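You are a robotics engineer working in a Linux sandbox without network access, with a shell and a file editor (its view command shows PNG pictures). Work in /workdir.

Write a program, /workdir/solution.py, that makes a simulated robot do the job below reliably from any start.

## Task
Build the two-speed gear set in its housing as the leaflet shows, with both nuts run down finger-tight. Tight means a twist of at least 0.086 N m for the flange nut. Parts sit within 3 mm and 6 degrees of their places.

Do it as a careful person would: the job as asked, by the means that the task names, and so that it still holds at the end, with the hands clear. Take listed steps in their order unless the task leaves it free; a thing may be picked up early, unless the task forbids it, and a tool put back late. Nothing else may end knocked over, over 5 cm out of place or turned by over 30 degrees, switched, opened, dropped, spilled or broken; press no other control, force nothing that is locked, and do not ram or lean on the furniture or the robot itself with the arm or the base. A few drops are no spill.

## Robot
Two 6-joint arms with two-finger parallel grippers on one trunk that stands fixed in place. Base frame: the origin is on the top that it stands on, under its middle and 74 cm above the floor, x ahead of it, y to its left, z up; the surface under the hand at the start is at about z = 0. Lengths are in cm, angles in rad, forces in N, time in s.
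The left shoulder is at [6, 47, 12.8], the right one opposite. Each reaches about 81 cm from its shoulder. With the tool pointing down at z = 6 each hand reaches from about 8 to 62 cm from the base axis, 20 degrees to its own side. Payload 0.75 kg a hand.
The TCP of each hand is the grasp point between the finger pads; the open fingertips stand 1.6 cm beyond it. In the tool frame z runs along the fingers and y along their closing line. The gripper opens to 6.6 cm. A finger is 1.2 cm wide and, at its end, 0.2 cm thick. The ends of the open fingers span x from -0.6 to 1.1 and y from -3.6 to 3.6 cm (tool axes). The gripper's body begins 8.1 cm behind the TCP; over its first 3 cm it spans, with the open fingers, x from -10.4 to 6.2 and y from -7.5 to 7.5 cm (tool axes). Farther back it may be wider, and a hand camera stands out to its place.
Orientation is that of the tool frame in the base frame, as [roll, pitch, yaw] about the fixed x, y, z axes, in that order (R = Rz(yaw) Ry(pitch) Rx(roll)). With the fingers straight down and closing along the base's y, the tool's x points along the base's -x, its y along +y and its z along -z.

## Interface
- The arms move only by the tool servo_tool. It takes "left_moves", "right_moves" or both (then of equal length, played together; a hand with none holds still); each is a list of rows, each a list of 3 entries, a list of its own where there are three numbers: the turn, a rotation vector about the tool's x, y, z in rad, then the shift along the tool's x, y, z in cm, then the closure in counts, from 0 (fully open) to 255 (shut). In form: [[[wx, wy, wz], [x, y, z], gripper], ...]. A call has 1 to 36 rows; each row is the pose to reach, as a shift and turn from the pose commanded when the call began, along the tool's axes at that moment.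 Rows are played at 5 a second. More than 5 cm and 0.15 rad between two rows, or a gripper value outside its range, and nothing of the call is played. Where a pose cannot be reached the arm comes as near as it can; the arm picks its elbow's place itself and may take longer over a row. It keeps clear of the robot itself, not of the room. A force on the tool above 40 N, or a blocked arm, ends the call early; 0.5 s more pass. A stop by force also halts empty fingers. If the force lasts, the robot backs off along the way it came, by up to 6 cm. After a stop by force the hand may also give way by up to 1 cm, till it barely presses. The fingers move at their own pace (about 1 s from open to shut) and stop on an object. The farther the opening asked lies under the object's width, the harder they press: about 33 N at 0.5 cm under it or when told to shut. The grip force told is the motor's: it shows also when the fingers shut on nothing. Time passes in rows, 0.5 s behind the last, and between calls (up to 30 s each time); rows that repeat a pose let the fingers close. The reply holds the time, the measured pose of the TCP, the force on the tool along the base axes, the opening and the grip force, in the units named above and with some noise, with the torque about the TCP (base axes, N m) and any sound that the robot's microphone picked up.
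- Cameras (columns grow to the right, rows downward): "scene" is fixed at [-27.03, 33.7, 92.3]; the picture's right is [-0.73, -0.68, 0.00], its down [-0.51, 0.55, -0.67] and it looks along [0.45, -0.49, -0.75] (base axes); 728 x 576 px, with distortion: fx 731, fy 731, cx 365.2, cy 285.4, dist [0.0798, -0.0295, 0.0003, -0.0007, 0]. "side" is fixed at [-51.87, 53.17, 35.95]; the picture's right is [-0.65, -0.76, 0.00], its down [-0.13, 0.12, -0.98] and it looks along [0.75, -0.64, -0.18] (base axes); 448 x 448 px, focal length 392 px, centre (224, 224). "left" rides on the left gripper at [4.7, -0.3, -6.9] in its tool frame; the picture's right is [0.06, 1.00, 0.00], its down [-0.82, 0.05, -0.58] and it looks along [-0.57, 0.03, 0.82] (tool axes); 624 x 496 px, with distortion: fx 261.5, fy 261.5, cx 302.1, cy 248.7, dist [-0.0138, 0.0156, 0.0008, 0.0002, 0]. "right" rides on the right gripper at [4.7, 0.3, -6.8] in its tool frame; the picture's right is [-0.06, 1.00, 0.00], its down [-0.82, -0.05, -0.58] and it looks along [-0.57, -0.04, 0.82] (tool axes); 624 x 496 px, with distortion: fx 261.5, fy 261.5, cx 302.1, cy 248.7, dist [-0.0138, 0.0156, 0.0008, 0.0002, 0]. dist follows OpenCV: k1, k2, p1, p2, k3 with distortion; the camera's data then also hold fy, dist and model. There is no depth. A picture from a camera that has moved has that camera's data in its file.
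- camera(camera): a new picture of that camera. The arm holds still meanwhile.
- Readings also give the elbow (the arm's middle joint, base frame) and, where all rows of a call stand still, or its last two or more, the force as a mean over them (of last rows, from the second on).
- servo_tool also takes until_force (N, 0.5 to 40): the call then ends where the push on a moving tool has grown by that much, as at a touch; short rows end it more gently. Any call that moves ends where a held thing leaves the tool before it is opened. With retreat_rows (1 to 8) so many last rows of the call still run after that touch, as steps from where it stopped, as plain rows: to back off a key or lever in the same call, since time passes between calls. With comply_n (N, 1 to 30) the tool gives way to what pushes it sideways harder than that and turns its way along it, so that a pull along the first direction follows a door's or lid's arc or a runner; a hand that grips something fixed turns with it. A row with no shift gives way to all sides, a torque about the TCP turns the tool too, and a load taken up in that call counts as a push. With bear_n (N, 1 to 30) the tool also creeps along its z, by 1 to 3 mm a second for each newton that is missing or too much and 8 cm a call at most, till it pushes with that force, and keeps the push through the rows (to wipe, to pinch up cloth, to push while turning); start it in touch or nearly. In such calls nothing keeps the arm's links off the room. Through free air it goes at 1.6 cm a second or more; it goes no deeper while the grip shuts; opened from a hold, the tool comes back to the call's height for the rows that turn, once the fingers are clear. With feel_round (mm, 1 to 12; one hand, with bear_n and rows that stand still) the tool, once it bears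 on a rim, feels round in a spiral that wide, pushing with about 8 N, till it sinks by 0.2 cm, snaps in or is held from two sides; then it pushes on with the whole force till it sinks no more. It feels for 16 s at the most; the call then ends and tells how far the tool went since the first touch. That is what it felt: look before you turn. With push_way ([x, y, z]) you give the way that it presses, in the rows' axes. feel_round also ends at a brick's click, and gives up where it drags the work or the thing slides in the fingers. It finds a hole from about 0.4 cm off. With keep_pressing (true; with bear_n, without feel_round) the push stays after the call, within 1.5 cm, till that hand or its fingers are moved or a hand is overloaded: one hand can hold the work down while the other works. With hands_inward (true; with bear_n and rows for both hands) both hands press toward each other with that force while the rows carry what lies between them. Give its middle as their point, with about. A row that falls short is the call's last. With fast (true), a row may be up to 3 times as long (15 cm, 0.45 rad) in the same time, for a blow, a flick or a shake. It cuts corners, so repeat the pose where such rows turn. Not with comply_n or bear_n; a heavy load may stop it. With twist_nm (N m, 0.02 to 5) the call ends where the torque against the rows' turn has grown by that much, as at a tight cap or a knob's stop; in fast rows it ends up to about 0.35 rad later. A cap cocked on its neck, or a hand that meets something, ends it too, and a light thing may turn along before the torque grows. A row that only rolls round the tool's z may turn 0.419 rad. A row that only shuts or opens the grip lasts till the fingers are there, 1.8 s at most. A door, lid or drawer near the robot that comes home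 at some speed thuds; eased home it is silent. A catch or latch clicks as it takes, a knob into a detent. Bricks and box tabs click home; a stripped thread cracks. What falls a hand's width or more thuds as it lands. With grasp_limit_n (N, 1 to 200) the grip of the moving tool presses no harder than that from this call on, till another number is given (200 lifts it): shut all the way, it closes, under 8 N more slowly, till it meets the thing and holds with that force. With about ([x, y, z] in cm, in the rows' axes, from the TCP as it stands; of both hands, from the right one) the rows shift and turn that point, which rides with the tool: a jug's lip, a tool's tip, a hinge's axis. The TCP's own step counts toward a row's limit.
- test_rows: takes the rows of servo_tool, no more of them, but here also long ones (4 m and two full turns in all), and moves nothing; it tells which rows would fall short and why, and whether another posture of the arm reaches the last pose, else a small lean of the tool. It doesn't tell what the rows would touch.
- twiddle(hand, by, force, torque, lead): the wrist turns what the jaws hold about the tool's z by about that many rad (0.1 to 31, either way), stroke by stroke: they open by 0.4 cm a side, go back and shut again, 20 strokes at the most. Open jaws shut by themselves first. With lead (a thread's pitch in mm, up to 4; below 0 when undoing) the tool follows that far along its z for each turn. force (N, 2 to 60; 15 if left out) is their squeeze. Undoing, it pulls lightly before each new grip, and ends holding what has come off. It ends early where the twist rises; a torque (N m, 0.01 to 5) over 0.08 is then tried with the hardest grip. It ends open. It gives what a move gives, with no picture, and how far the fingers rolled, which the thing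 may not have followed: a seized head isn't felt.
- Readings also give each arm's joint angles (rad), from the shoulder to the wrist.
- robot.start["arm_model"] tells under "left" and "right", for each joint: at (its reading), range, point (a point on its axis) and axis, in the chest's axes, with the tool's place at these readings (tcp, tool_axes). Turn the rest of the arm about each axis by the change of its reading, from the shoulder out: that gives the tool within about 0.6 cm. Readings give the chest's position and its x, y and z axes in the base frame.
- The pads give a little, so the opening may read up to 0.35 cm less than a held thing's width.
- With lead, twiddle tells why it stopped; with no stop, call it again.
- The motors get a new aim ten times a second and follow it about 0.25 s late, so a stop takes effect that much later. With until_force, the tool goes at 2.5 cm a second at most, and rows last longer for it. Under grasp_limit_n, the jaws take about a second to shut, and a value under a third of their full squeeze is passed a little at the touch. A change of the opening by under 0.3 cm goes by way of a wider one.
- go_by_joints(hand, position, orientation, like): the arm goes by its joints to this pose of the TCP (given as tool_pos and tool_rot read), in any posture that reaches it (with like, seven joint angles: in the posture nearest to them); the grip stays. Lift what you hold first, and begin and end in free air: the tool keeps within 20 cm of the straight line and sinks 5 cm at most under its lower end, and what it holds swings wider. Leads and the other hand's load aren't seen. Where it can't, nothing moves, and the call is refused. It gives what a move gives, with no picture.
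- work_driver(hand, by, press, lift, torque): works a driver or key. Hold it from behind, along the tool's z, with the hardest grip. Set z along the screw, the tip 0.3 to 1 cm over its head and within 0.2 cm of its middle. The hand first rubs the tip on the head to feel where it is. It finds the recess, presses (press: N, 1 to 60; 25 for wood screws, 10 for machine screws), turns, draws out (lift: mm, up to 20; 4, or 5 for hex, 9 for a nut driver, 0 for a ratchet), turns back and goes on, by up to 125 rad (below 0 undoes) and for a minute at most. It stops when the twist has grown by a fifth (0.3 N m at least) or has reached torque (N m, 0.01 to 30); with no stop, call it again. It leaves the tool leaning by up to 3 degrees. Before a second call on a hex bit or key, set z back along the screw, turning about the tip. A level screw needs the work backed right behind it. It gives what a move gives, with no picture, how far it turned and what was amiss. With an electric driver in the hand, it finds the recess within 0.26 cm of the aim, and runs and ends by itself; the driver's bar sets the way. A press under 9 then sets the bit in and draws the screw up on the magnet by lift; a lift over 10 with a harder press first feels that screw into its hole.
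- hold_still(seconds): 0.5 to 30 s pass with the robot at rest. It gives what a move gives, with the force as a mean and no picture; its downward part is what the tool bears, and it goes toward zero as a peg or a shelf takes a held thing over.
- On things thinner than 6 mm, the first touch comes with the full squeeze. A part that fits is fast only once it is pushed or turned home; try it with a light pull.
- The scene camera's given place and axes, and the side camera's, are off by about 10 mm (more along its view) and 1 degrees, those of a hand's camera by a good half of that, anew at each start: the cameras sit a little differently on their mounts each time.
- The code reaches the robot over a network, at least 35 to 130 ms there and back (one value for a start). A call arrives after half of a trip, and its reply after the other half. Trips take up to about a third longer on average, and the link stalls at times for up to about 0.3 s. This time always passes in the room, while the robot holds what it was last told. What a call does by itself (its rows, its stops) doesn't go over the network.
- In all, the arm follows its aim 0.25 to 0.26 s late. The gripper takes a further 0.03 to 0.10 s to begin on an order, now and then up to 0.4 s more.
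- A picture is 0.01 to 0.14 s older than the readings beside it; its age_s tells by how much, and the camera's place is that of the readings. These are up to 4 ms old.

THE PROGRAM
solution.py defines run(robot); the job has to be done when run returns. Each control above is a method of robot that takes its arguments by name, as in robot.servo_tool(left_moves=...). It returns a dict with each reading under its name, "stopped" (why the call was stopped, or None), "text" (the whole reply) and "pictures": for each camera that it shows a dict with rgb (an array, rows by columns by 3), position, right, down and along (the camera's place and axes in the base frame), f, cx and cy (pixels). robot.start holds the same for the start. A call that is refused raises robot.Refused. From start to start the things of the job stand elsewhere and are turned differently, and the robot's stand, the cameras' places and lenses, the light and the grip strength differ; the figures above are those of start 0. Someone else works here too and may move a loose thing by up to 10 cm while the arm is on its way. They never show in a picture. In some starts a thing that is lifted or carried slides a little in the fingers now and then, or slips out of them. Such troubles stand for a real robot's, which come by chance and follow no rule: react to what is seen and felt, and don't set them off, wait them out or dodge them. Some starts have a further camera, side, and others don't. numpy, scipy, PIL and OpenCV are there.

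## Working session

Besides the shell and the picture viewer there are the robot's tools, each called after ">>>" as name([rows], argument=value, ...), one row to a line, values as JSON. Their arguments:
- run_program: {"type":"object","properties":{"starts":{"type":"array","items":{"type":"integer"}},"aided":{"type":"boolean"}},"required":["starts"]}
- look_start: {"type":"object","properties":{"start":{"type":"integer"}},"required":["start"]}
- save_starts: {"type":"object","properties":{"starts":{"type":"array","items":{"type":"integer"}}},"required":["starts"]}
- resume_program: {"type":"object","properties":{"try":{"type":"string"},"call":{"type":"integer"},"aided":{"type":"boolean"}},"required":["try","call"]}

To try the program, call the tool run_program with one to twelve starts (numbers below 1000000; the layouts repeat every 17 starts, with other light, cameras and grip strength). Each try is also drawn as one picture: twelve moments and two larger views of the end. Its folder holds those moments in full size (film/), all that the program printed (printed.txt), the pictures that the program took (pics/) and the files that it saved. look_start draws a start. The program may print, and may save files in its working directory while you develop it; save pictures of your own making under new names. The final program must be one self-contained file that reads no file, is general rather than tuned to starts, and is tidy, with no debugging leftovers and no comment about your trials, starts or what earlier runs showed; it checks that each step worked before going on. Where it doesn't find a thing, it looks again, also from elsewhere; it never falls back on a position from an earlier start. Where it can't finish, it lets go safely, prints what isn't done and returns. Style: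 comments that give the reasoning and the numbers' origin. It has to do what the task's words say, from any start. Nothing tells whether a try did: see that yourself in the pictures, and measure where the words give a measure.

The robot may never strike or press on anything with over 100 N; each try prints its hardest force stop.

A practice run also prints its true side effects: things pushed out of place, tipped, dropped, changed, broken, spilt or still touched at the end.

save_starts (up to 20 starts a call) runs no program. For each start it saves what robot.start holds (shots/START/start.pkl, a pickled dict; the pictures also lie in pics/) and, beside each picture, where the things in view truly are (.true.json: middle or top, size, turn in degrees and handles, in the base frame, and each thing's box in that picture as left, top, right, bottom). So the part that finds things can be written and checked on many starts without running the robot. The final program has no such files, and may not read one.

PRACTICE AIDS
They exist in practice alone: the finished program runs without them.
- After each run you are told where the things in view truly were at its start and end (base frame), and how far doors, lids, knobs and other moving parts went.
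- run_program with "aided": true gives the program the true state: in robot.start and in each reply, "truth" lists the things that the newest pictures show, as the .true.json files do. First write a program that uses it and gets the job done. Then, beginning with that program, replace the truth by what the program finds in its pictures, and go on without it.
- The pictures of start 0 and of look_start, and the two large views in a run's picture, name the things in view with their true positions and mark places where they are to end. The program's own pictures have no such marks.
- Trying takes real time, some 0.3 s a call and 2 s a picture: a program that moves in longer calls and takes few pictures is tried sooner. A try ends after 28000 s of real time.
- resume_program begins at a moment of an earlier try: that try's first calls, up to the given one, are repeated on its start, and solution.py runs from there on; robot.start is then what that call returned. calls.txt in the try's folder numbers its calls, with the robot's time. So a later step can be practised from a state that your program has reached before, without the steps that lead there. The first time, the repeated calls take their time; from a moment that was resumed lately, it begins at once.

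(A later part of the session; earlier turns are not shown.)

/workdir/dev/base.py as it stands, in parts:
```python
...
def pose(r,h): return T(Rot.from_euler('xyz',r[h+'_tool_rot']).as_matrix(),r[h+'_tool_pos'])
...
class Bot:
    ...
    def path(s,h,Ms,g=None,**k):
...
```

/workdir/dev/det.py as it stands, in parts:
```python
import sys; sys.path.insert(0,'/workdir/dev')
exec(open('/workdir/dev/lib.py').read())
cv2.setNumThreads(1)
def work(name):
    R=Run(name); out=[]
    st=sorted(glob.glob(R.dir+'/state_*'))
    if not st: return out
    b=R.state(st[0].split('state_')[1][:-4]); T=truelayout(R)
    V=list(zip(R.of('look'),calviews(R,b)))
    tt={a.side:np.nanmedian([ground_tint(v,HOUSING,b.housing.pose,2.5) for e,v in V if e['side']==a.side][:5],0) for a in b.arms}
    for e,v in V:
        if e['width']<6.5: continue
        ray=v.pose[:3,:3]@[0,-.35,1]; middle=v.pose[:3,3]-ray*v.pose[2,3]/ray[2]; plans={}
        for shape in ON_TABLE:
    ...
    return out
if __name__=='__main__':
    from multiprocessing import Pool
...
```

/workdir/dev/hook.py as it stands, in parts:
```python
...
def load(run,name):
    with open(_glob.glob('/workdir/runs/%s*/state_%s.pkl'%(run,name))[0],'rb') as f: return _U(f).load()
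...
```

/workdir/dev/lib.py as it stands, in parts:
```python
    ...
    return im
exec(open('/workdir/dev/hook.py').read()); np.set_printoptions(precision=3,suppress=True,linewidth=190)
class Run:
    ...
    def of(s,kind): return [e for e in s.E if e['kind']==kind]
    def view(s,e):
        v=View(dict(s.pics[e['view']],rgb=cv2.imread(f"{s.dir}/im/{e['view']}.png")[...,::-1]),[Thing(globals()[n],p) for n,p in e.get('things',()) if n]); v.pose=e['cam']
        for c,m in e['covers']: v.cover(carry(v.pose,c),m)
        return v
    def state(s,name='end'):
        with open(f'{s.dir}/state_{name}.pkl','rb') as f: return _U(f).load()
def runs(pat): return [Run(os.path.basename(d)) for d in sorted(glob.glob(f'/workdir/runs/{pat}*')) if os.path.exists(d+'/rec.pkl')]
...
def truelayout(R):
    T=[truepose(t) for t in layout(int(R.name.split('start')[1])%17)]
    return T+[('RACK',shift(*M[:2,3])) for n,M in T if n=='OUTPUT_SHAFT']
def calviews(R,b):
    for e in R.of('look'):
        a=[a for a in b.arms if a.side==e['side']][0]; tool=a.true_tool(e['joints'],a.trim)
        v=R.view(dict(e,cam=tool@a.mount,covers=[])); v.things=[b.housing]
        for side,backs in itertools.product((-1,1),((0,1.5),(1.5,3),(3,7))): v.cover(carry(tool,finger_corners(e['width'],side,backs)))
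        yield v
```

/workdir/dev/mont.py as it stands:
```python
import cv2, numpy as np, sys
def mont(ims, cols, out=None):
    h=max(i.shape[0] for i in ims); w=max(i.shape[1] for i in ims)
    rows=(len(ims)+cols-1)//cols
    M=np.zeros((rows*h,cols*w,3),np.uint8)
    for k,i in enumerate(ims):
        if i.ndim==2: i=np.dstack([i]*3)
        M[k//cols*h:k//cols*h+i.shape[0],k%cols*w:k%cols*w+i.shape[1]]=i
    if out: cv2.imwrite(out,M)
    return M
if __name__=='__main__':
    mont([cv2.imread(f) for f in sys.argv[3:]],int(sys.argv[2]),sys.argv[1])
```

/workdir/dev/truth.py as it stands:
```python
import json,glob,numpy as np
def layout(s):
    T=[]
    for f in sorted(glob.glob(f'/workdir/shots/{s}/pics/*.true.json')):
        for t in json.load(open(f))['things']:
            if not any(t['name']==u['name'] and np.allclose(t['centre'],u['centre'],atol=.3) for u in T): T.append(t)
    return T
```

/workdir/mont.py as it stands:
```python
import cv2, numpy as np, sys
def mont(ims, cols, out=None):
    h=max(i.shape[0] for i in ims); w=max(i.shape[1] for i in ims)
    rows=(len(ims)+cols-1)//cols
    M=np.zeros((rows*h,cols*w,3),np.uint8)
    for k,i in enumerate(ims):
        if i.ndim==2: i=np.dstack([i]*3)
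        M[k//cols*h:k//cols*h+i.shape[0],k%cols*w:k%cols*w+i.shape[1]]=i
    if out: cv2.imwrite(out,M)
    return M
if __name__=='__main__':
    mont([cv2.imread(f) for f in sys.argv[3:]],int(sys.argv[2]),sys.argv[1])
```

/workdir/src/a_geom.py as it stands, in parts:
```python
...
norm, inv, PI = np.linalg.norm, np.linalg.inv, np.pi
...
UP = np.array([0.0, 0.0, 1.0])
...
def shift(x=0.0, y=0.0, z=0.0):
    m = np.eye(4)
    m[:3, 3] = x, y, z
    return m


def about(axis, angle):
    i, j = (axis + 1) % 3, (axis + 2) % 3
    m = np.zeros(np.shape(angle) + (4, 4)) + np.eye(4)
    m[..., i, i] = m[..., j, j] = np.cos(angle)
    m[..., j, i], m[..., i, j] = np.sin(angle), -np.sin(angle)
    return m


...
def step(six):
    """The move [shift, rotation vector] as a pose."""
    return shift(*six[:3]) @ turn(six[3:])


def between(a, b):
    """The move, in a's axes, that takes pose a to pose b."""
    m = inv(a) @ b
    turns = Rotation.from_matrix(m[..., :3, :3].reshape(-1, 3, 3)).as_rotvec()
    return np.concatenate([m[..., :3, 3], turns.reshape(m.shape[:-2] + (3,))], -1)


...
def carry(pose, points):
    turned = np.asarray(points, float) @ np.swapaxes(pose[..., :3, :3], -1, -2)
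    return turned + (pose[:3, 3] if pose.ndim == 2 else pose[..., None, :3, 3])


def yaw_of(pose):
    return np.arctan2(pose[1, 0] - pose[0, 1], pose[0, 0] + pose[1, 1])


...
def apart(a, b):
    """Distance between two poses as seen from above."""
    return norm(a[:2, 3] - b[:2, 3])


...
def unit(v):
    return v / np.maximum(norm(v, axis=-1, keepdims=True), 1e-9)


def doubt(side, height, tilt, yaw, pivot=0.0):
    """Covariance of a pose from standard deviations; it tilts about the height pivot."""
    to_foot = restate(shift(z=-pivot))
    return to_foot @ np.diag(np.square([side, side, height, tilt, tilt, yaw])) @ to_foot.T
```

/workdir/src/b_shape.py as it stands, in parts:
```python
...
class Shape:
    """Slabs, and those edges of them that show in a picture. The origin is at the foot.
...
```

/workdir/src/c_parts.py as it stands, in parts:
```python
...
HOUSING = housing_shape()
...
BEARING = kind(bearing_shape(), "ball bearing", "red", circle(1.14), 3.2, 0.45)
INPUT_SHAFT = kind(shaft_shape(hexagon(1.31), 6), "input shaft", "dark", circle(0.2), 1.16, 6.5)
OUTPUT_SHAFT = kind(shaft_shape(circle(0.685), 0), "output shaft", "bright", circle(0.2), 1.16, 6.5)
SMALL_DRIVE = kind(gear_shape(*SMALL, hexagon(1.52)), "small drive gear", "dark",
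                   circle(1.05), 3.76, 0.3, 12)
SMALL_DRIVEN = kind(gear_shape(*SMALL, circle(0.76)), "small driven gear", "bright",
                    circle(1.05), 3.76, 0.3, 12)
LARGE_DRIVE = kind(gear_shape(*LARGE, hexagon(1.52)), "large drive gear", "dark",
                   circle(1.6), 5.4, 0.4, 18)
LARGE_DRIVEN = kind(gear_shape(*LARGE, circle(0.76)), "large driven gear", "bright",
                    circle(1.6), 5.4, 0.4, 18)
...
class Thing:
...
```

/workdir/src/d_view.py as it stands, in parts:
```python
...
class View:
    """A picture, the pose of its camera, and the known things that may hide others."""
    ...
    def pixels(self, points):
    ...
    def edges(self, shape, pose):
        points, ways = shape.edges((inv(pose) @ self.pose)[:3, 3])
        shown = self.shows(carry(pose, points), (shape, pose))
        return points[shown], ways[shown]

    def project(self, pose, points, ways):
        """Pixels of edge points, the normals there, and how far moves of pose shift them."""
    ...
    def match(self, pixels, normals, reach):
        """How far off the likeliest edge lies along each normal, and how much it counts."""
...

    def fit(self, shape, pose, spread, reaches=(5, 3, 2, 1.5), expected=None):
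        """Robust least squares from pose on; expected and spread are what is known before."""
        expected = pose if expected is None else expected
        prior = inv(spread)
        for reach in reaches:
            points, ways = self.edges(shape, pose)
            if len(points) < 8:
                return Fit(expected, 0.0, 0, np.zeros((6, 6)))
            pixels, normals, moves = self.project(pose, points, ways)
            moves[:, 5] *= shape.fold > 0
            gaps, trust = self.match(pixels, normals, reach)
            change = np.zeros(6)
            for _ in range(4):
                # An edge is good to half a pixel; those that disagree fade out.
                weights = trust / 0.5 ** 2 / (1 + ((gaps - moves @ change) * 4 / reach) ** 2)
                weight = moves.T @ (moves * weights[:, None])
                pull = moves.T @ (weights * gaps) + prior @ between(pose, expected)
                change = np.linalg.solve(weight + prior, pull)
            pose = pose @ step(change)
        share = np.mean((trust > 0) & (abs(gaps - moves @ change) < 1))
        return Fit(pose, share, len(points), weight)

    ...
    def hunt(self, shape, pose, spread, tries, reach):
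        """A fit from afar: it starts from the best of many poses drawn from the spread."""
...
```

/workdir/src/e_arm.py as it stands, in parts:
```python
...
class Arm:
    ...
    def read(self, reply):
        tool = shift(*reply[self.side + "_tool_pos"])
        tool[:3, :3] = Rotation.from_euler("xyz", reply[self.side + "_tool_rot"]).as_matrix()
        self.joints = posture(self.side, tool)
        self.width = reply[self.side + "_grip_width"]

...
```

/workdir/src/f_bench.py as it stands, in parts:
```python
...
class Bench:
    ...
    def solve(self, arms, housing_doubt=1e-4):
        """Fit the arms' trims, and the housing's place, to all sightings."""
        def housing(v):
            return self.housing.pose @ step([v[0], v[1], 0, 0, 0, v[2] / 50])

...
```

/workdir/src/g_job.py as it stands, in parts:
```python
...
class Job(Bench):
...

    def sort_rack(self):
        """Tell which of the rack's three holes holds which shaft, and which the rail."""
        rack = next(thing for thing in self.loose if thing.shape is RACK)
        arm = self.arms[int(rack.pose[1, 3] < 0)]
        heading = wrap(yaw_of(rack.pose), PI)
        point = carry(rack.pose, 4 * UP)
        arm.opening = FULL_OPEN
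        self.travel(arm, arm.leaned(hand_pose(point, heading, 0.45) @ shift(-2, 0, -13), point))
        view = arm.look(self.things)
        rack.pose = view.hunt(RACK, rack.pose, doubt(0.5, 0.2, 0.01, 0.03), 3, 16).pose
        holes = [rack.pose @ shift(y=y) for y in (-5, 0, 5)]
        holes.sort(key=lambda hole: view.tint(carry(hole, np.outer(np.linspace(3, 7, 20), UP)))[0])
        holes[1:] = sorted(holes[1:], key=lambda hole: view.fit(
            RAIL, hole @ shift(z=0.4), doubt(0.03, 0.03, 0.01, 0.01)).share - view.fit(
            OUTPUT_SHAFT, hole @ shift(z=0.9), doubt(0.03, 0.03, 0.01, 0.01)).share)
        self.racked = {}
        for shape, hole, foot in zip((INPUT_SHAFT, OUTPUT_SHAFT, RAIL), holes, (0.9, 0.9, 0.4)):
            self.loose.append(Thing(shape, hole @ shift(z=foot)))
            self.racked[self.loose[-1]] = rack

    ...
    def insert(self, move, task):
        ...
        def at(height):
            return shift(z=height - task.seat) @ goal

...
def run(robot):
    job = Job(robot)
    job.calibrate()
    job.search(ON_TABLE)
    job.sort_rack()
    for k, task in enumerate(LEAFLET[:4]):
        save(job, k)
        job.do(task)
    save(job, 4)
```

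```bash
cd /workdir && cat > dev/ba2.py <<'E'
# collect edge matches for the shape adjustment:  ba2.py runs...
import sys; sys.path.insert(0,'/workdir/dev')
exec(open('/workdir/dev/lib.py').read())
cv2.setNumThreads(1)
SEAT={'BEARING':[1.9,9.3],'INPUT_SHAFT':[2.0],'OUTPUT_SHAFT':[2.0],'SMALL_DRIVE':[3.5],'LARGE_DRIVEN':[3.5],'SLEEVE':[4.9],'COLLAR':[4.9],'LARGE_DRIVE':[6.9],'SMALL_DRIVEN':[6.9]}
if os.path.exists('/workdir/dev/seat.py'): exec(open('/workdir/dev/seat.py').read())
def obs(v,n,fit,inst):
    shape=globals()[n]
    if fit.share<.6 or fit.count<25: return []
    P,W=v.edges(shape,fit.pose)
    if len(P)<20: return []
    px,N,_=v.project(fit.pose,P,W); g,t=v.match(px,N,3); k=t>0
    return [dict(n=n,inst=inst,P=P[k],W=W[k],N=N[k],q=(px+g[:,None]*N)[k],t=t[k],pose=fit.pose)]
def work(name):
    R=Run(name); s=R.name.split('start')[1]; T=truelayout(R); out=[]; I={}
    T=[(n,M) for n,M in T if n!='RACK']
    def pack(v,O): 
        if O: out.append(dict(id=R.name+'/'+v.id,cam=v.pose,focal=v.focal,centre=v.centre,lens=v.lens,obs=O))
    st=sorted(glob.glob(R.dir+'/state_*')); done=set()
    if st:
      b=R.state(st[0].split('state_')[1][:-4]); I[s,'H']=('HOUSING',b.housing.pose,doubt(3,1e-4,1e-5,.1))
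      for e,v in zip(R.of('look'),calviews(R,b)):
        if not ({'calibrate','search','sort_rack'}&set(e['stack']) or name<'011') or e['width']<6.5 or 'do' in e['stack']: continue
        done.add(e['view'])
        v.things=[b.housing]+[Thing(globals()[n],M) for n,M in T]
        O=obs(v,'HOUSING',v.fit(HOUSING,b.housing.pose,doubt(.5,.5,.02,.02)),(s,'H'))
        for k,(n,M) in enumerate(T):
            sh=globals()[n]
            if norm(v.pose[:3,3]-M[:3,3])<38 and len(v.edges(sh,M)[0])>.7*len(sh.edges((inv(M)@v.pose)[:3,3])[0]):
                f=v.hunt(sh,M,doubt(.4,.2,.01,.02),1,10)
                if apart(f.pose,M)<1.3: O+=obs(v,n,f,(s,k)); I[s,k]=(n,M,doubt(.03,.002,.002 if sh.height<3 else .01,.006))
        pack(v,O)
    F={}
    for e in R.of('fit'):
        if e['view'] not in done and e['shape'] and 'scene' not in e['view']:
            key=(e['shape'],'sight' in e['stack'],'watch' in e['stack']); d=F.setdefault(e['view'],{})
            if key not in d or e['fit'][1]>d[key]['fit'][1]: d[key]=e
    for vid,d in F.items():
        O=[]; cam=None
        for (n,sight,watch),e in d.items():
            if n=='HOUSING' and not sight: continue
            if not sight and not watch and 'examine' not in e['stack'] and 'sort_rack' not in e['stack']: continue
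            v=R.view(e if sight else dict(e,covers=e['covers'][:6])); sh=globals()[n]
            f=v.fit(sh,e['fit'][0],doubt(.1,.2,.01,.02),(3,2,1.5))
            if sight: 
                H=e['expected'] if e['expected'] is not None else e['pose']; v.pose=H@inv(f.pose)@v.pose; f=f._replace(pose=H); inst=(s,'H'); I.setdefault(inst,('HOUSING',H,doubt(3,1e-4,1e-5,.1)))
            else: inst=(name,vid,n); I[inst]=(n,f.pose,doubt(.3,.3,.03 if watch else .004,.05))
            cam=cam or v
            O+=obs(v,n,f,inst)
            if sight:
                for m,M in e['things']:
                    if m in SEAT and apart(M,H)<9 and M[2,3]>1.5:
                        z=min(SEAT[m],key=lambda z:abs(z-M[2,3])); g=v.hunt(globals()[m],M,doubt(.05,.15,.01,.03),3,4); inst=(name,vid,m,z,round(carry(inv(H),M[:3,3])[0]))
                        I[inst]=(m,shift(*g.pose[:2,3],z)@about(Z,yaw_of(g.pose)),doubt(.3,.01,.005,.05),H); O+=obs(v,m,g,inst)
        if cam: pack(cam,O)
    return out,I
if __name__=='__main__':
    from multiprocessing import Pool
    names=[r.name for p in sys.argv[1:] for r in runs(p)]
    with Pool(2) as p: O=p.map(work,names,1)
    V=sum([o[0] for o in O],[]); I={}
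    for o in O[::-1]: I.update(o[1])
    pickle.dump((V,I),open('/workdir/v/ba.pkl','wb')); print(len(V),sum(len(v['obs']) for v in V))
E
cat > dev/ba3.py <<'E'
import sys,inspect; sys.path.insert(0,'/workdir/dev')
exec(open('/workdir/dev/lib.py').read())
import scipy.sparse as sp, scipy.sparse.linalg as sl
from scipy.spatial import cKDTree
_e,_w=Shape.edge,Shape.wall
def lab():
    f=sys._getframe(2)
    while not f.f_code.co_name.endswith('_shape'): f=f.f_back
    return SRC[f.f_lineno-1].strip()[2:50]
def edge(s,p,w,side=0):
    s.__dict__.setdefault('G',[]).append((lab(),p.mean(0))); s.g=np.r_[getattr(s,'g',[]),[len(s.G)-1]*len(p)].astype(int); _e(s,p,w,side)
def wall(s,o,z0,z1,c):
    s.__dict__.setdefault('G',[]).append((lab(),np.r_[o.mean(0),z1])); s.__dict__.setdefault('wg',[]).append(len(s.G)-1); _w(s,o,z0,z1,c)
Shape.edge,Shape.wall=edge,wall
SRC=open('/workdir/src/c_parts.py').read(); c=compile(SRC,'c','exec'); SRC=SRC.split('\n'); exec(c)
V,I=pickle.load(open('/workdir/v/ba.pkl','rb'))
used=sorted({o['inst'] for v in V for o in v['obs']},key=str); ii={k:j for j,k in enumerate(used)}
names=sorted({o['n'] for v in V for o in v['obs']}); g0={}; NG=0; tree={}; GP=[]
for n in names:
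    s=globals()[n]; g0[n]=NG; NG+=len(s.G); P=[s.points]; g=[s.g]; out=np.cross(s.ways,UP); k=norm(out,axis=1)<.1; out[k]=unit(s.points[k]*[1,1,0]); out=[out]
    for (o,h),k in zip(s.walls,getattr(s,'wg',[])):
        for z in h: P.append(np.insert(o,2,z,1)); g.append([k]*len(o)); out.append(np.insert(unit(o-o.mean(0)),2,0,1))
    tree[n]=cKDTree(np.vstack(P)),np.concatenate(g),np.vstack(out)
    free=s.fold in(1,2)
    for l,m in s.G: GP.append([.3,.5,.3*(norm(m[:2])<1.5),.3,.3] if n=='HOUSING' else [.04,.04,.04*free,.03*free,.03*free] if 'SHAFT' not in n or m[2]>7 else [.05,.3,0,0,0])
GP=np.maximum(np.array(GP),1e-5); th=np.zeros((NG,5)); poses=[I[k][1].copy() for k in used]; NV=len(V); NI=len(used); NP=6*NV+6*NI+5*NG
GP[g0['HOUSING'],3:]=1e-5
for v in V:
    v['cam0']=v['cam']; v['v']=w=View.__new__(View); w.focal,w.centre,w.lens=v['focal'],v['centre'],v['lens']
    for o in v['obs']:
        T,g,out=tree[o['n']]; j=T.query(o['P'])[1]; o['g']=g[j]+g0[o['n']]; u=out[j]; Z0=np.zeros_like(u)
        o['B']=np.stack([u,Z0+UP,u*(u[:,:1]**2-u[:,1:2]**2),Z0+[1,0,0],Z0+[0,1,0]],1)
for it,c in enumerate([30,10,4,2,1,.7,.7,.7]):
    R_,C_,D_,r_=[],[],[],[]; m=0; RES=[]
    def add(J,cols,r):
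        global m
        R_.append(np.repeat(m+np.arange(len(J)),J.shape[1])); C_.append(np.broadcast_to(cols,J.shape).ravel()); D_.append(J.ravel()); r_.append(r); m+=len(J)
    cnt=np.zeros(NG)
    for a,v in enumerate(V):
        w=v['v']; w.pose=v['cam']; L=np.diag([1/.7]*3+[1/.008]*3); add(L,6*a+np.arange(6),L@between(v['cam'],v['cam0']))
        for o in v['obs']:
            b=ii[o['inst']]; P=o['P']+np.einsum('nk,nkj->nj',th[o['g']],o['B']); rel=inv(w.pose)@poses[b]; S=carry(rel,P)
            r=((o['q']-w.pixels(carry(poses[b],P)))*o['N']).sum(1); pull=o['N']*w.focal/S[:,2:]; pull=np.c_[pull,-(pull*S[:,:2]).sum(1)/S[:,2]]; pl=pull@rel[:3,:3]
            J=np.c_[-pull,-np.cross(S,pull),pl,np.cross(P,pl),np.einsum('nkj,nj->nk',o['B'],pl)*(it>1)]
            if not globals()[o['n']].fold: J[:,11]=0
            wt=np.sqrt(o['t']/(1+(r/c)**2))/max(c,1.5); RES.append(r); np.add.at(cnt,o['g'],abs(r)<1)
            add(J*wt[:,None],np.c_[np.zeros((len(P),1),int)+np.r_[6*a+np.arange(6),6*NV+6*b+np.arange(6)],6*NV+6*NI+5*o['g'][:,None]+np.arange(5)],r*wt)
    for b,k in enumerate(used):
        L=np.linalg.cholesky(inv(I[k][2])).T; add(L,6*NV+6*b+np.arange(6),L@between(poses[b],I[k][1]))
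    add((1/GP.ravel())[:,None],6*NV+6*NI+np.arange(5*NG)[:,None],-(th/GP).ravel())
    A=sp.csr_matrix((np.concatenate(D_),(np.concatenate(R_),np.concatenate(C_))),shape=(m,NP)); lu=sl.splu((A.T@A).tocsc(),permc_spec='MMD_AT_PLUS_A',diag_pivot_thresh=0); d=lu.solve(A.T@np.concatenate(r_))
    for a,v in enumerate(V): v['cam']=v['cam']@step(d[6*a:6*a+6])
    for b in range(NI): poses[b]=poses[b]@step(d[6*NV+6*b:6*NV+6*b+6])
    th+=d[6*NV+6*NI:].reshape(-1,5); print(it,m,np.median(abs(np.concatenate(RES))).round(3),end='; ')
E=np.zeros((NP,5*NG)); E[-5*NG:]=np.eye(5*NG); sd=np.sqrt(np.diag(lu.solve(E)[-5*NG:])).reshape(-1,5)
print('\nmm: out dz aniso dx dy | sd out,dz')
for n in names:
    if sys.argv[1:] and n not in sys.argv: continue
    s=globals()[n]; print(n)
    for k,(l,mid) in enumerate(s.G):
        j=g0[n]+k; print('  %-48s'%l,'%5.1f %4.1f'%tuple(mid[:2]) if s.fold in(1,2) else '','n%5d'%cnt[j],' '.join('%5.2f'%(10*x) for x in th[j,:5 if s.fold in(1,2) else 2]),'|',' '.join('%.2f'%(10*x) for x in sd[j,:2]))
B={}
for b,k in enumerate(used):
    if len(I[k])>3: B.setdefault(k[2:],[]).append((inv(poses[ii[k[0].split('start')[1],'H']])@poses[b])[:3,3])
for k,x in B.items(): print(k,len(x),np.median(x,0),np.std(x,0))
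for k in used:
    if k[1]=='H': print(k,poses[ii[k]][:2,3],np.degrees(yaw_of(poses[ii[k]])).round(2),end='; ')
E
time python dev/ba2.py 009 010 011_start15 012 019 020 && time python dev/ba3.py
```

```text
262 904
0 163819 0.95; 1 163819 0.548; 2 163819 0.449; 3 163819 0.252; 4 163819 0.226; 5 163819 0.213; 6 163819 0.208; 7 163819 0.207; 
mm: out dz aniso dx dy | sd out,dz
BEARING
  rim(circle(1.6), 0.93, 48, FAR)                   n 4086 -0.20 -0.57 | 0.03 0.12
  rim(circle(1.6), 0.07, 32, NEAR)                  n 1407 -0.84 -0.84 | 0.09 0.19
  rim(circle(1.36), 1.0, 48)                        n 8998 -0.38  0.55 | 0.02 0.09
  rim(circle(0.92), 1.0, 36)                        n 6035 -0.10  0.47 | 0.02 0.10
  rim(circle(0.6)[::-1], 0.92, 24)                  n 3995  0.04  0.35 | 0.02 0.10
COLLAR
  rim(circle(1.6), 1.97, 60)                        n 2351 -0.16  0.16 | 0.03 0.13
  rim(circle(0.71)[::-1], 1.95, 36)                 n 1448 -0.04 -0.20 | 0.04 0.13
  rim(circle(1.6), 0.03, 40, NEAR)                  n  498 -0.32 -0.16 | 0.12 0.25
FORK
  rim(blade, 0.52, 130, FAR, keep=lambda x, y: x <  -3.7  0.0 n  917  0.08  0.60  0.02  0.31  0.09 | 0.11 0.24
  rim(blade, 0.02, 130, NEAR, keep=lambda x, y: x   -3.7  0.0 n  820 -0.46 -0.39 -0.10  0.14  0.08 | 0.13 0.26
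  rim(boss, 2.38, 36, FAR)                           0.0 -0.0 n  295 -0.21  0.10 -0.04  0.03  0.04 | 0.16 0.29
  rim(boss, 0.02, 36, NEAR, keep=lambda x, y: x >    0.4 -0.0 n  183 -0.17  0.15  0.10 -0.01  0.03 | 0.20 0.33
  wall(boss, 0.5, 2.4, 8)                           -0.0 -0.0 n  218 -0.25 -0.00  0.07  0.07 -0.03 | 0.12 0.40
  rim(circle(0.43)[::-1], 2.33, 20)                  0.0  0.0 n  332 -0.04  0.01 -0.02 -0.03  0.04 | 0.09 0.23
HOUSING
  rim(base, 1.18, 160, FAR)                          0.0 -0.0 n13455  0.20 -2.81 -0.01  0.00 -0.00 | 0.04 0.10
  rim(base, 0.31, 160, NEAR)                         0.0 -0.0 n 5210 -0.47 -1.60  0.40 -0.09 -0.65 | 0.08 0.17
  rim(block, DECK, 140)                              0.0 -0.7 n16359  0.00 -2.07 -0.05 -0.04 -0.03 | 0.02 0.08
  rim(hexagon(0.92, *at), 1.69, 12, FAR)           -11.5 -5.5 n  617  0.96 -2.44 -0.00  1.03  0.36 | 0.09 0.23
  rim(hexagon(0.92, *at), 1.18, 12, NEAR)          -11.5 -5.5 n  529  0.87  2.21 -0.00  0.98  0.16 | 0.14 0.29
  rim(hexagon(0.92, *at), 1.69, 12, FAR)           -11.5  5.5 n  574  1.06 -2.53  0.00  0.93 -0.29 | 0.12 0.31
  rim(hexagon(0.92, *at), 1.18, 12, NEAR)          -11.5  5.5 n  517  0.83  2.17 -0.00  0.93 -0.51 | 0.12 0.28
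  rim(hexagon(0.92, *at), 1.69, 12, FAR)            11.5 -5.5 n  523  1.04 -2.70  0.00 -1.14  0.48 | 0.13 0.28
  rim(hexagon(0.92, *at), 1.18, 12, NEAR)           11.5 -5.5 n  473  0.82  2.02  0.00 -0.87  0.31 | 0.15 0.31
  rim(hexagon(0.92, *at), 1.69, 12, FAR)            11.5  5.5 n  497  1.07 -2.92  0.00 -1.09 -0.23 | 0.13 0.32
  rim(hexagon(0.92, *at), 1.18, 12, NEAR)           11.5  5.5 n  449  0.79  2.11 -0.00 -1.00 -0.35 | 0.13 0.28
  rim(circle(1.69, *at), DECK, 36)                  -2.1 -0.0 n 4904 -0.05 -2.81  0.00 -0.11 -0.09 | 0.02 0.11
  rim(circle(1.69, *at), DECK, 36)                   2.1 -0.0 n 4523 -0.08 -2.73  0.00  0.06 -0.15 | 0.02 0.11
  rim(pillar, PILLAR_TOP, 24)                       -7.8 -0.0 n 2269 -0.01 -2.51  0.00 -0.04  0.08 | 0.02 0.10
  wall(pillar, 6.3, PILLAR_TOP, 6)                  -7.8 -0.0 n 1463  0.07 -1.86  0.00 -0.10  0.07 | 0.03 4.24
  rim(stud, PILLAR_TOP, 16, NEAR)                   -7.8 -0.0 n  971 -0.03 -1.97 -0.00 -0.04 -0.06 | 0.06 0.12
  wall(stud, PILLAR_TOP, STUD_TOP, 8)               -7.8  0.0 n 1721  0.13 -2.80  0.00 -0.00  0.12 | 0.02 3.38
  rim(circle(0.41, *at), STUD_TOP, 16, FAR)         -7.8 -0.0 n  911  0.16 -2.64 -0.00 -0.04  0.20 | 0.06 0.14
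  rim(pillar, PILLAR_TOP, 24)                        7.8  0.0 n 1960 -0.03 -2.56  0.00 -0.01  0.15 | 0.03 0.10
  wall(pillar, 6.3, PILLAR_TOP, 6)                   7.8 -0.0 n 1207  0.05 -1.32  0.00  0.06  0.16 | 0.04 4.69
  rim(stud, PILLAR_TOP, 16, NEAR)                    7.8  0.0 n  816 -0.07 -2.00 -0.00 -0.09 -0.00 | 0.06 0.12
  wall(stud, PILLAR_TOP, STUD_TOP, 8)                7.8  0.0 n 1341  0.02 -0.05 -0.00 -0.13  0.19 | 0.03 3.90
  rim(circle(0.41, *at), STUD_TOP, 16, FAR)          7.8  0.0 n  799  0.07 -2.54 -0.00 -0.01  0.14 | 0.06 0.14
  rim(boss, BOSS_TOP, 24)                            5.5 -3.4 n 2707  0.06 -2.16 -0.00  0.05  0.03 | 0.02 0.10
  wall(boss, DECK, BOSS_TOP, 6)                      5.5 -3.4 n 1373  0.05  0.11 -0.00  0.03  0.19 | 0.04 4.19
  rim(circle(0.42, *RAIL_AT), BOSS_TOP, 16)          5.5 -3.4 n 1921 -0.06 -2.60 -0.00  0.04  0.05 | 0.03 0.11
INPUT_SHAFT
  rim(shoulder, 0.92, 40, NEAR)                     n  668 -0.26  0.93 | 0.11 0.26
  rim(shoulder, 1.28, 40, FAR)                      n  519 -0.00  1.97 | 0.07 0.35
  wall(body, 1.3, 6.05, 16)                         n 1066 -0.18 -0.55 | 0.04 2.54
  wall(journal, 6.05, 8.05, 8)                      n  606 -0.13 -0.03 | 0.04 0.40
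  rim(journal, 8.05, 28, FAR)                       n  604  0.03  0.56 | 0.05 0.15
  rim(circle(0.43), 8.2, 20, NEAR)                  n  169 -0.05  0.44 | 0.12 0.18
  line([*corner, 1.3], [*corner, 6.05], 16)         n   94 -0.22 -0.10 | 0.10 2.91
  line([*corner, 1.3], [*corner, 6.05], 16)         n   90 -0.05 -0.06 | 0.15 2.84
  line([*corner, 1.3], [*corner, 6.05], 16)         n  476 -0.21 -0.26 | 0.08 2.85
  line([*corner, 1.3], [*corner, 6.05], 16)         n  538 -0.03  2.01 | 0.07 2.71
  line([*corner, 1.3], [*corner, 6.05], 16)         n  211 -0.12  0.14 | 0.14 2.94
  line([*corner, 1.3], [*corner, 6.05], 16)         n  240 -0.22 -0.14 | 0.10 2.99
LARGE_DRIVE
  rim(outline, z, 11 * teeth, side, keep=lambda x,  n 2862  0.04 -0.25 | 0.03 0.13
  rim(outline, z, 11 * teeth, side, keep=lambda x,  n  907 -0.17  0.50 | 0.10 0.23
  rim(bore[::-1], 1.4, 30)                          n  749  0.28 -0.12 | 0.07 0.18
LARGE_DRIVEN
  rim(outline, z, 11 * teeth, side, keep=lambda x,  n 5146  0.11 -0.09 | 0.02 0.11
  rim(outline, z, 11 * teeth, side, keep=lambda x,  n  558 -0.09  0.10 | 0.08 0.25
  rim(bore[::-1], 1.4, 30)                          n 1149  0.41 -0.68 | 0.04 0.14
NUT
  rim(hexagon(1.745), 0.98, 48)                     n 2020 -0.09  0.55 | 0.04 0.13
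  rim(circle(0.53)[::-1], 0.97, 30)                 n 1386  0.38  0.73 | 0.04 0.13
  rim(circle(1.04), 0.05, 30, NEAR)                 n  476 -0.27  0.09 | 0.13 0.26
OUTPUT_SHAFT
  rim(shoulder, 0.92, 40, NEAR)                     n  802  0.27  0.85 | 0.12 0.27
  rim(shoulder, 1.28, 40, FAR)                      n  421 -0.04  2.36 | 0.12 0.41
  wall(body, 1.3, 6.05, 16)                         n 1226 -0.01 -0.10 | 0.04 2.76
  wall(journal, 6.05, 8.05, 8)                      n  621  0.20 -0.01 | 0.04 0.40
  rim(journal, 8.05, 28, FAR)                       n  497 -0.28  0.58 | 0.10 0.17
  rim(circle(0.43), 8.2, 20, NEAR)                  n  239  0.13  0.08 | 0.10 0.17
PLATE
  rim(bar, z, 150, side, keep=lambda x, y: (y > 0)  -0.4  0.1 n 1689 -0.37  0.18 -0.05  0.02  0.10 | 0.11 0.21
  rim(tab, z, 40, side, keep=lambda x, y: y < -2.4   5.5 -3.8 n  223 -0.16  0.03 -0.02 -0.00  0.02 | 0.22 0.32
  rim(bar, z, 150, side, keep=lambda x, y: (y > 0)  -0.4  0.1 n 1212 -0.61 -0.16  0.11  0.08 -0.18 | 0.14 0.22
  rim(tab, z, 40, side, keep=lambda x, y: y < -2.4   5.5 -3.8 n  228 -0.22  0.15 -0.03  0.07 -0.00 | 0.21 0.30
  rim(hole[::-1], 0.93, 20)                         -7.8 -0.0 n  370 -0.04  0.14 -0.02  0.08  0.04 | 0.09 0.23
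  rim(hole[::-1], 0.93, 20)                          7.8 -0.0 n  379 -0.04 -0.01 -0.03  0.07  0.02 | 0.09 0.22
  rim(hole[::-1], 0.93, 20)                          5.5 -3.4 n  383 -0.07 -0.06 -0.01  0.05  0.14 | 0.09 0.22
  rim(pocket[::-1], 0.93, 36, FAR)                  -2.1 -0.0 n  373 -0.50  0.23 -0.02  0.05  0.03 | 0.13 0.30
  rim(bore[::-1], 0.6, 24, FAR)                     -2.1 -0.0 n  140 -0.84 -0.44  0.07  0.05 -0.09 | 0.18 0.35
  rim(bore[::-1], 0.0, 24, NEAR)                    -2.1 -0.0 n  195 -0.19  0.08  0.05  0.07  0.11 | 0.21 0.32
  rim(pocket[::-1], 0.93, 36, FAR)                   2.1 -0.0 n  367 -0.55  0.32  0.03  0.18  0.03 | 0.13 0.29
  rim(bore[::-1], 0.6, 24, FAR)                      2.1  0.0 n  147 -0.93 -0.44  0.02  0.15 -0.10 | 0.17 0.34
  rim(bore[::-1], 0.0, 24, NEAR)                     2.1  0.0 n  197 -0.14  0.19 -0.04  0.16  0.06 | 0.21 0.32
RACK
  rim(block, 1.8, 100)                              -0.0 -0.0 n  452 -0.17 -0.14  0.17  0.02  0.05 | 0.15 0.33
  rim(block, 0.0, 100, NEAR)                        -0.0 -0.0 n  154 -0.12 -0.00  0.00  0.03 -0.04 | 0.29 0.39
  rim(ears, 0.3, 120, keep=lambda x, y: abs(y) > 7   0.0  0.0 n  148 -0.12 -0.05  0.12 -0.11 -0.05 | 0.17 0.34
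  rim(circle(0.45, 0, y), 0.55, 16)                 -0.0 -8.0 n   27 -0.12  0.11 -0.10  0.07 -0.12 | 0.25 0.38
  rim(circle(0.45, 0, y), 0.55, 16)                  0.0  8.0 n   78  0.02  0.12 -0.08 -0.02  0.16 | 0.11 0.35
RAIL
  wall(circle(0.39), 0.1, 6.7, 26)                  n  779 -0.02  0.01 | 0.05 0.40
  rim(circle(0.39), 0.1, 16, NEAR)                  n   62  0.04 -0.05 | 0.28 0.33
  rim(circle(0.39), 6.72, 24, FAR)                  n  171 -0.10 -0.09 | 0.17 0.27
  rim(circle(0.3), 6.8, 20, NEAR)                   n  172  0.44 -0.83 | 0.19 0.25
SLEEVE
  rim(circle(1.1), 1.98, 48)                        n 1989 -0.15 -0.23 | 0.04 0.13
  rim(circle(0.85)[::-1], 1.98, 36)                 n 1824  0.63 -0.22 | 0.04 0.13
  rim(circle(1.1), 0.03, 48, NEAR)                  n 1209 -0.27  0.30 | 0.08 0.20
  wall(circle(1.1), 0, 2, 8)                        n  750 -0.27  0.00 | 0.05 0.40
SMALL_DRIVE
  rim(outline, z, 11 * teeth, side, keep=lambda x,  n 2417  0.06 -0.08 | 0.03 0.13
  rim(outline, z, 11 * teeth, side, keep=lambda x,  n  835 -0.17  0.45 | 0.09 0.22
  rim(bore[::-1], 1.4, 30)                          n  883  0.24  0.09 | 0.05 0.16
SMALL_DRIVEN
  rim(outline, z, 11 * teeth, side, keep=lambda x,  n 2668  0.17  0.15 | 0.03 0.13
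  rim(outline, z, 11 * teeth, side, keep=lambda x,  n  319 -0.44 -0.04 | 0.15 0.29
  rim(bore[::-1], 1.4, 30)                          n  982  0.48 -0.56 | 0.05 0.15
('BEARING', 1.9, -2) 25 [-2.077  0.003  1.9  ] [0.036 0.009 0.002]
('BEARING', 1.9, 2) 11 [2.105 0.038 1.9  ] [0.021 0.024 0.   ]
('INPUT_SHAFT', 2.0, -2) 14 [-2.043 -0.02   2.   ] [0.019 0.022 0.001]
('OUTPUT_SHAFT', 2.0, 2) 13 [2.041 0.05  2.   ] [0.071 0.036 0.001]
('SMALL_DRIVE', 3.5, -2) 5 [-2.017 -0.001  3.5  ] [0.013 0.009 0.   ]
('LARGE_DRIVEN', 3.5, 2) 5 [2.012 0.055 3.5  ] [0.004 0.004 0.   ]
('SLEEVE', 4.9, -2) 3 [-2.029 -0.008  4.9  ] [0.018 0.02  0.   ]
('COLLAR', 4.9, 2) 1 [2.044 0.069 4.901] [0. 0. 0.]
('0', 'H') [31.006 -9.994] -90.0; ('1', 'H') [26.002  4.99 ] -90.07; ('12', 'H') [31.009 -0.001] -90.02; ('13', 'H') [31.007  5.015] -90.0; ('14', 'H') [31.005 -9.983] -89.95; ('15', 'H') [31.108  0.022] -89.94; ('2', 'H') [26.004 -9.99 ] -90.03; ('4', 'H') [31.006  4.997] -90.0; ('8', 'H') [31.006 -9.991] -90.01; 
real	0m21.281s
user	0m37.377s
sys	0m0.808s

real	0m5.023s
user	0m5.111s
sys	0m0.327s
```

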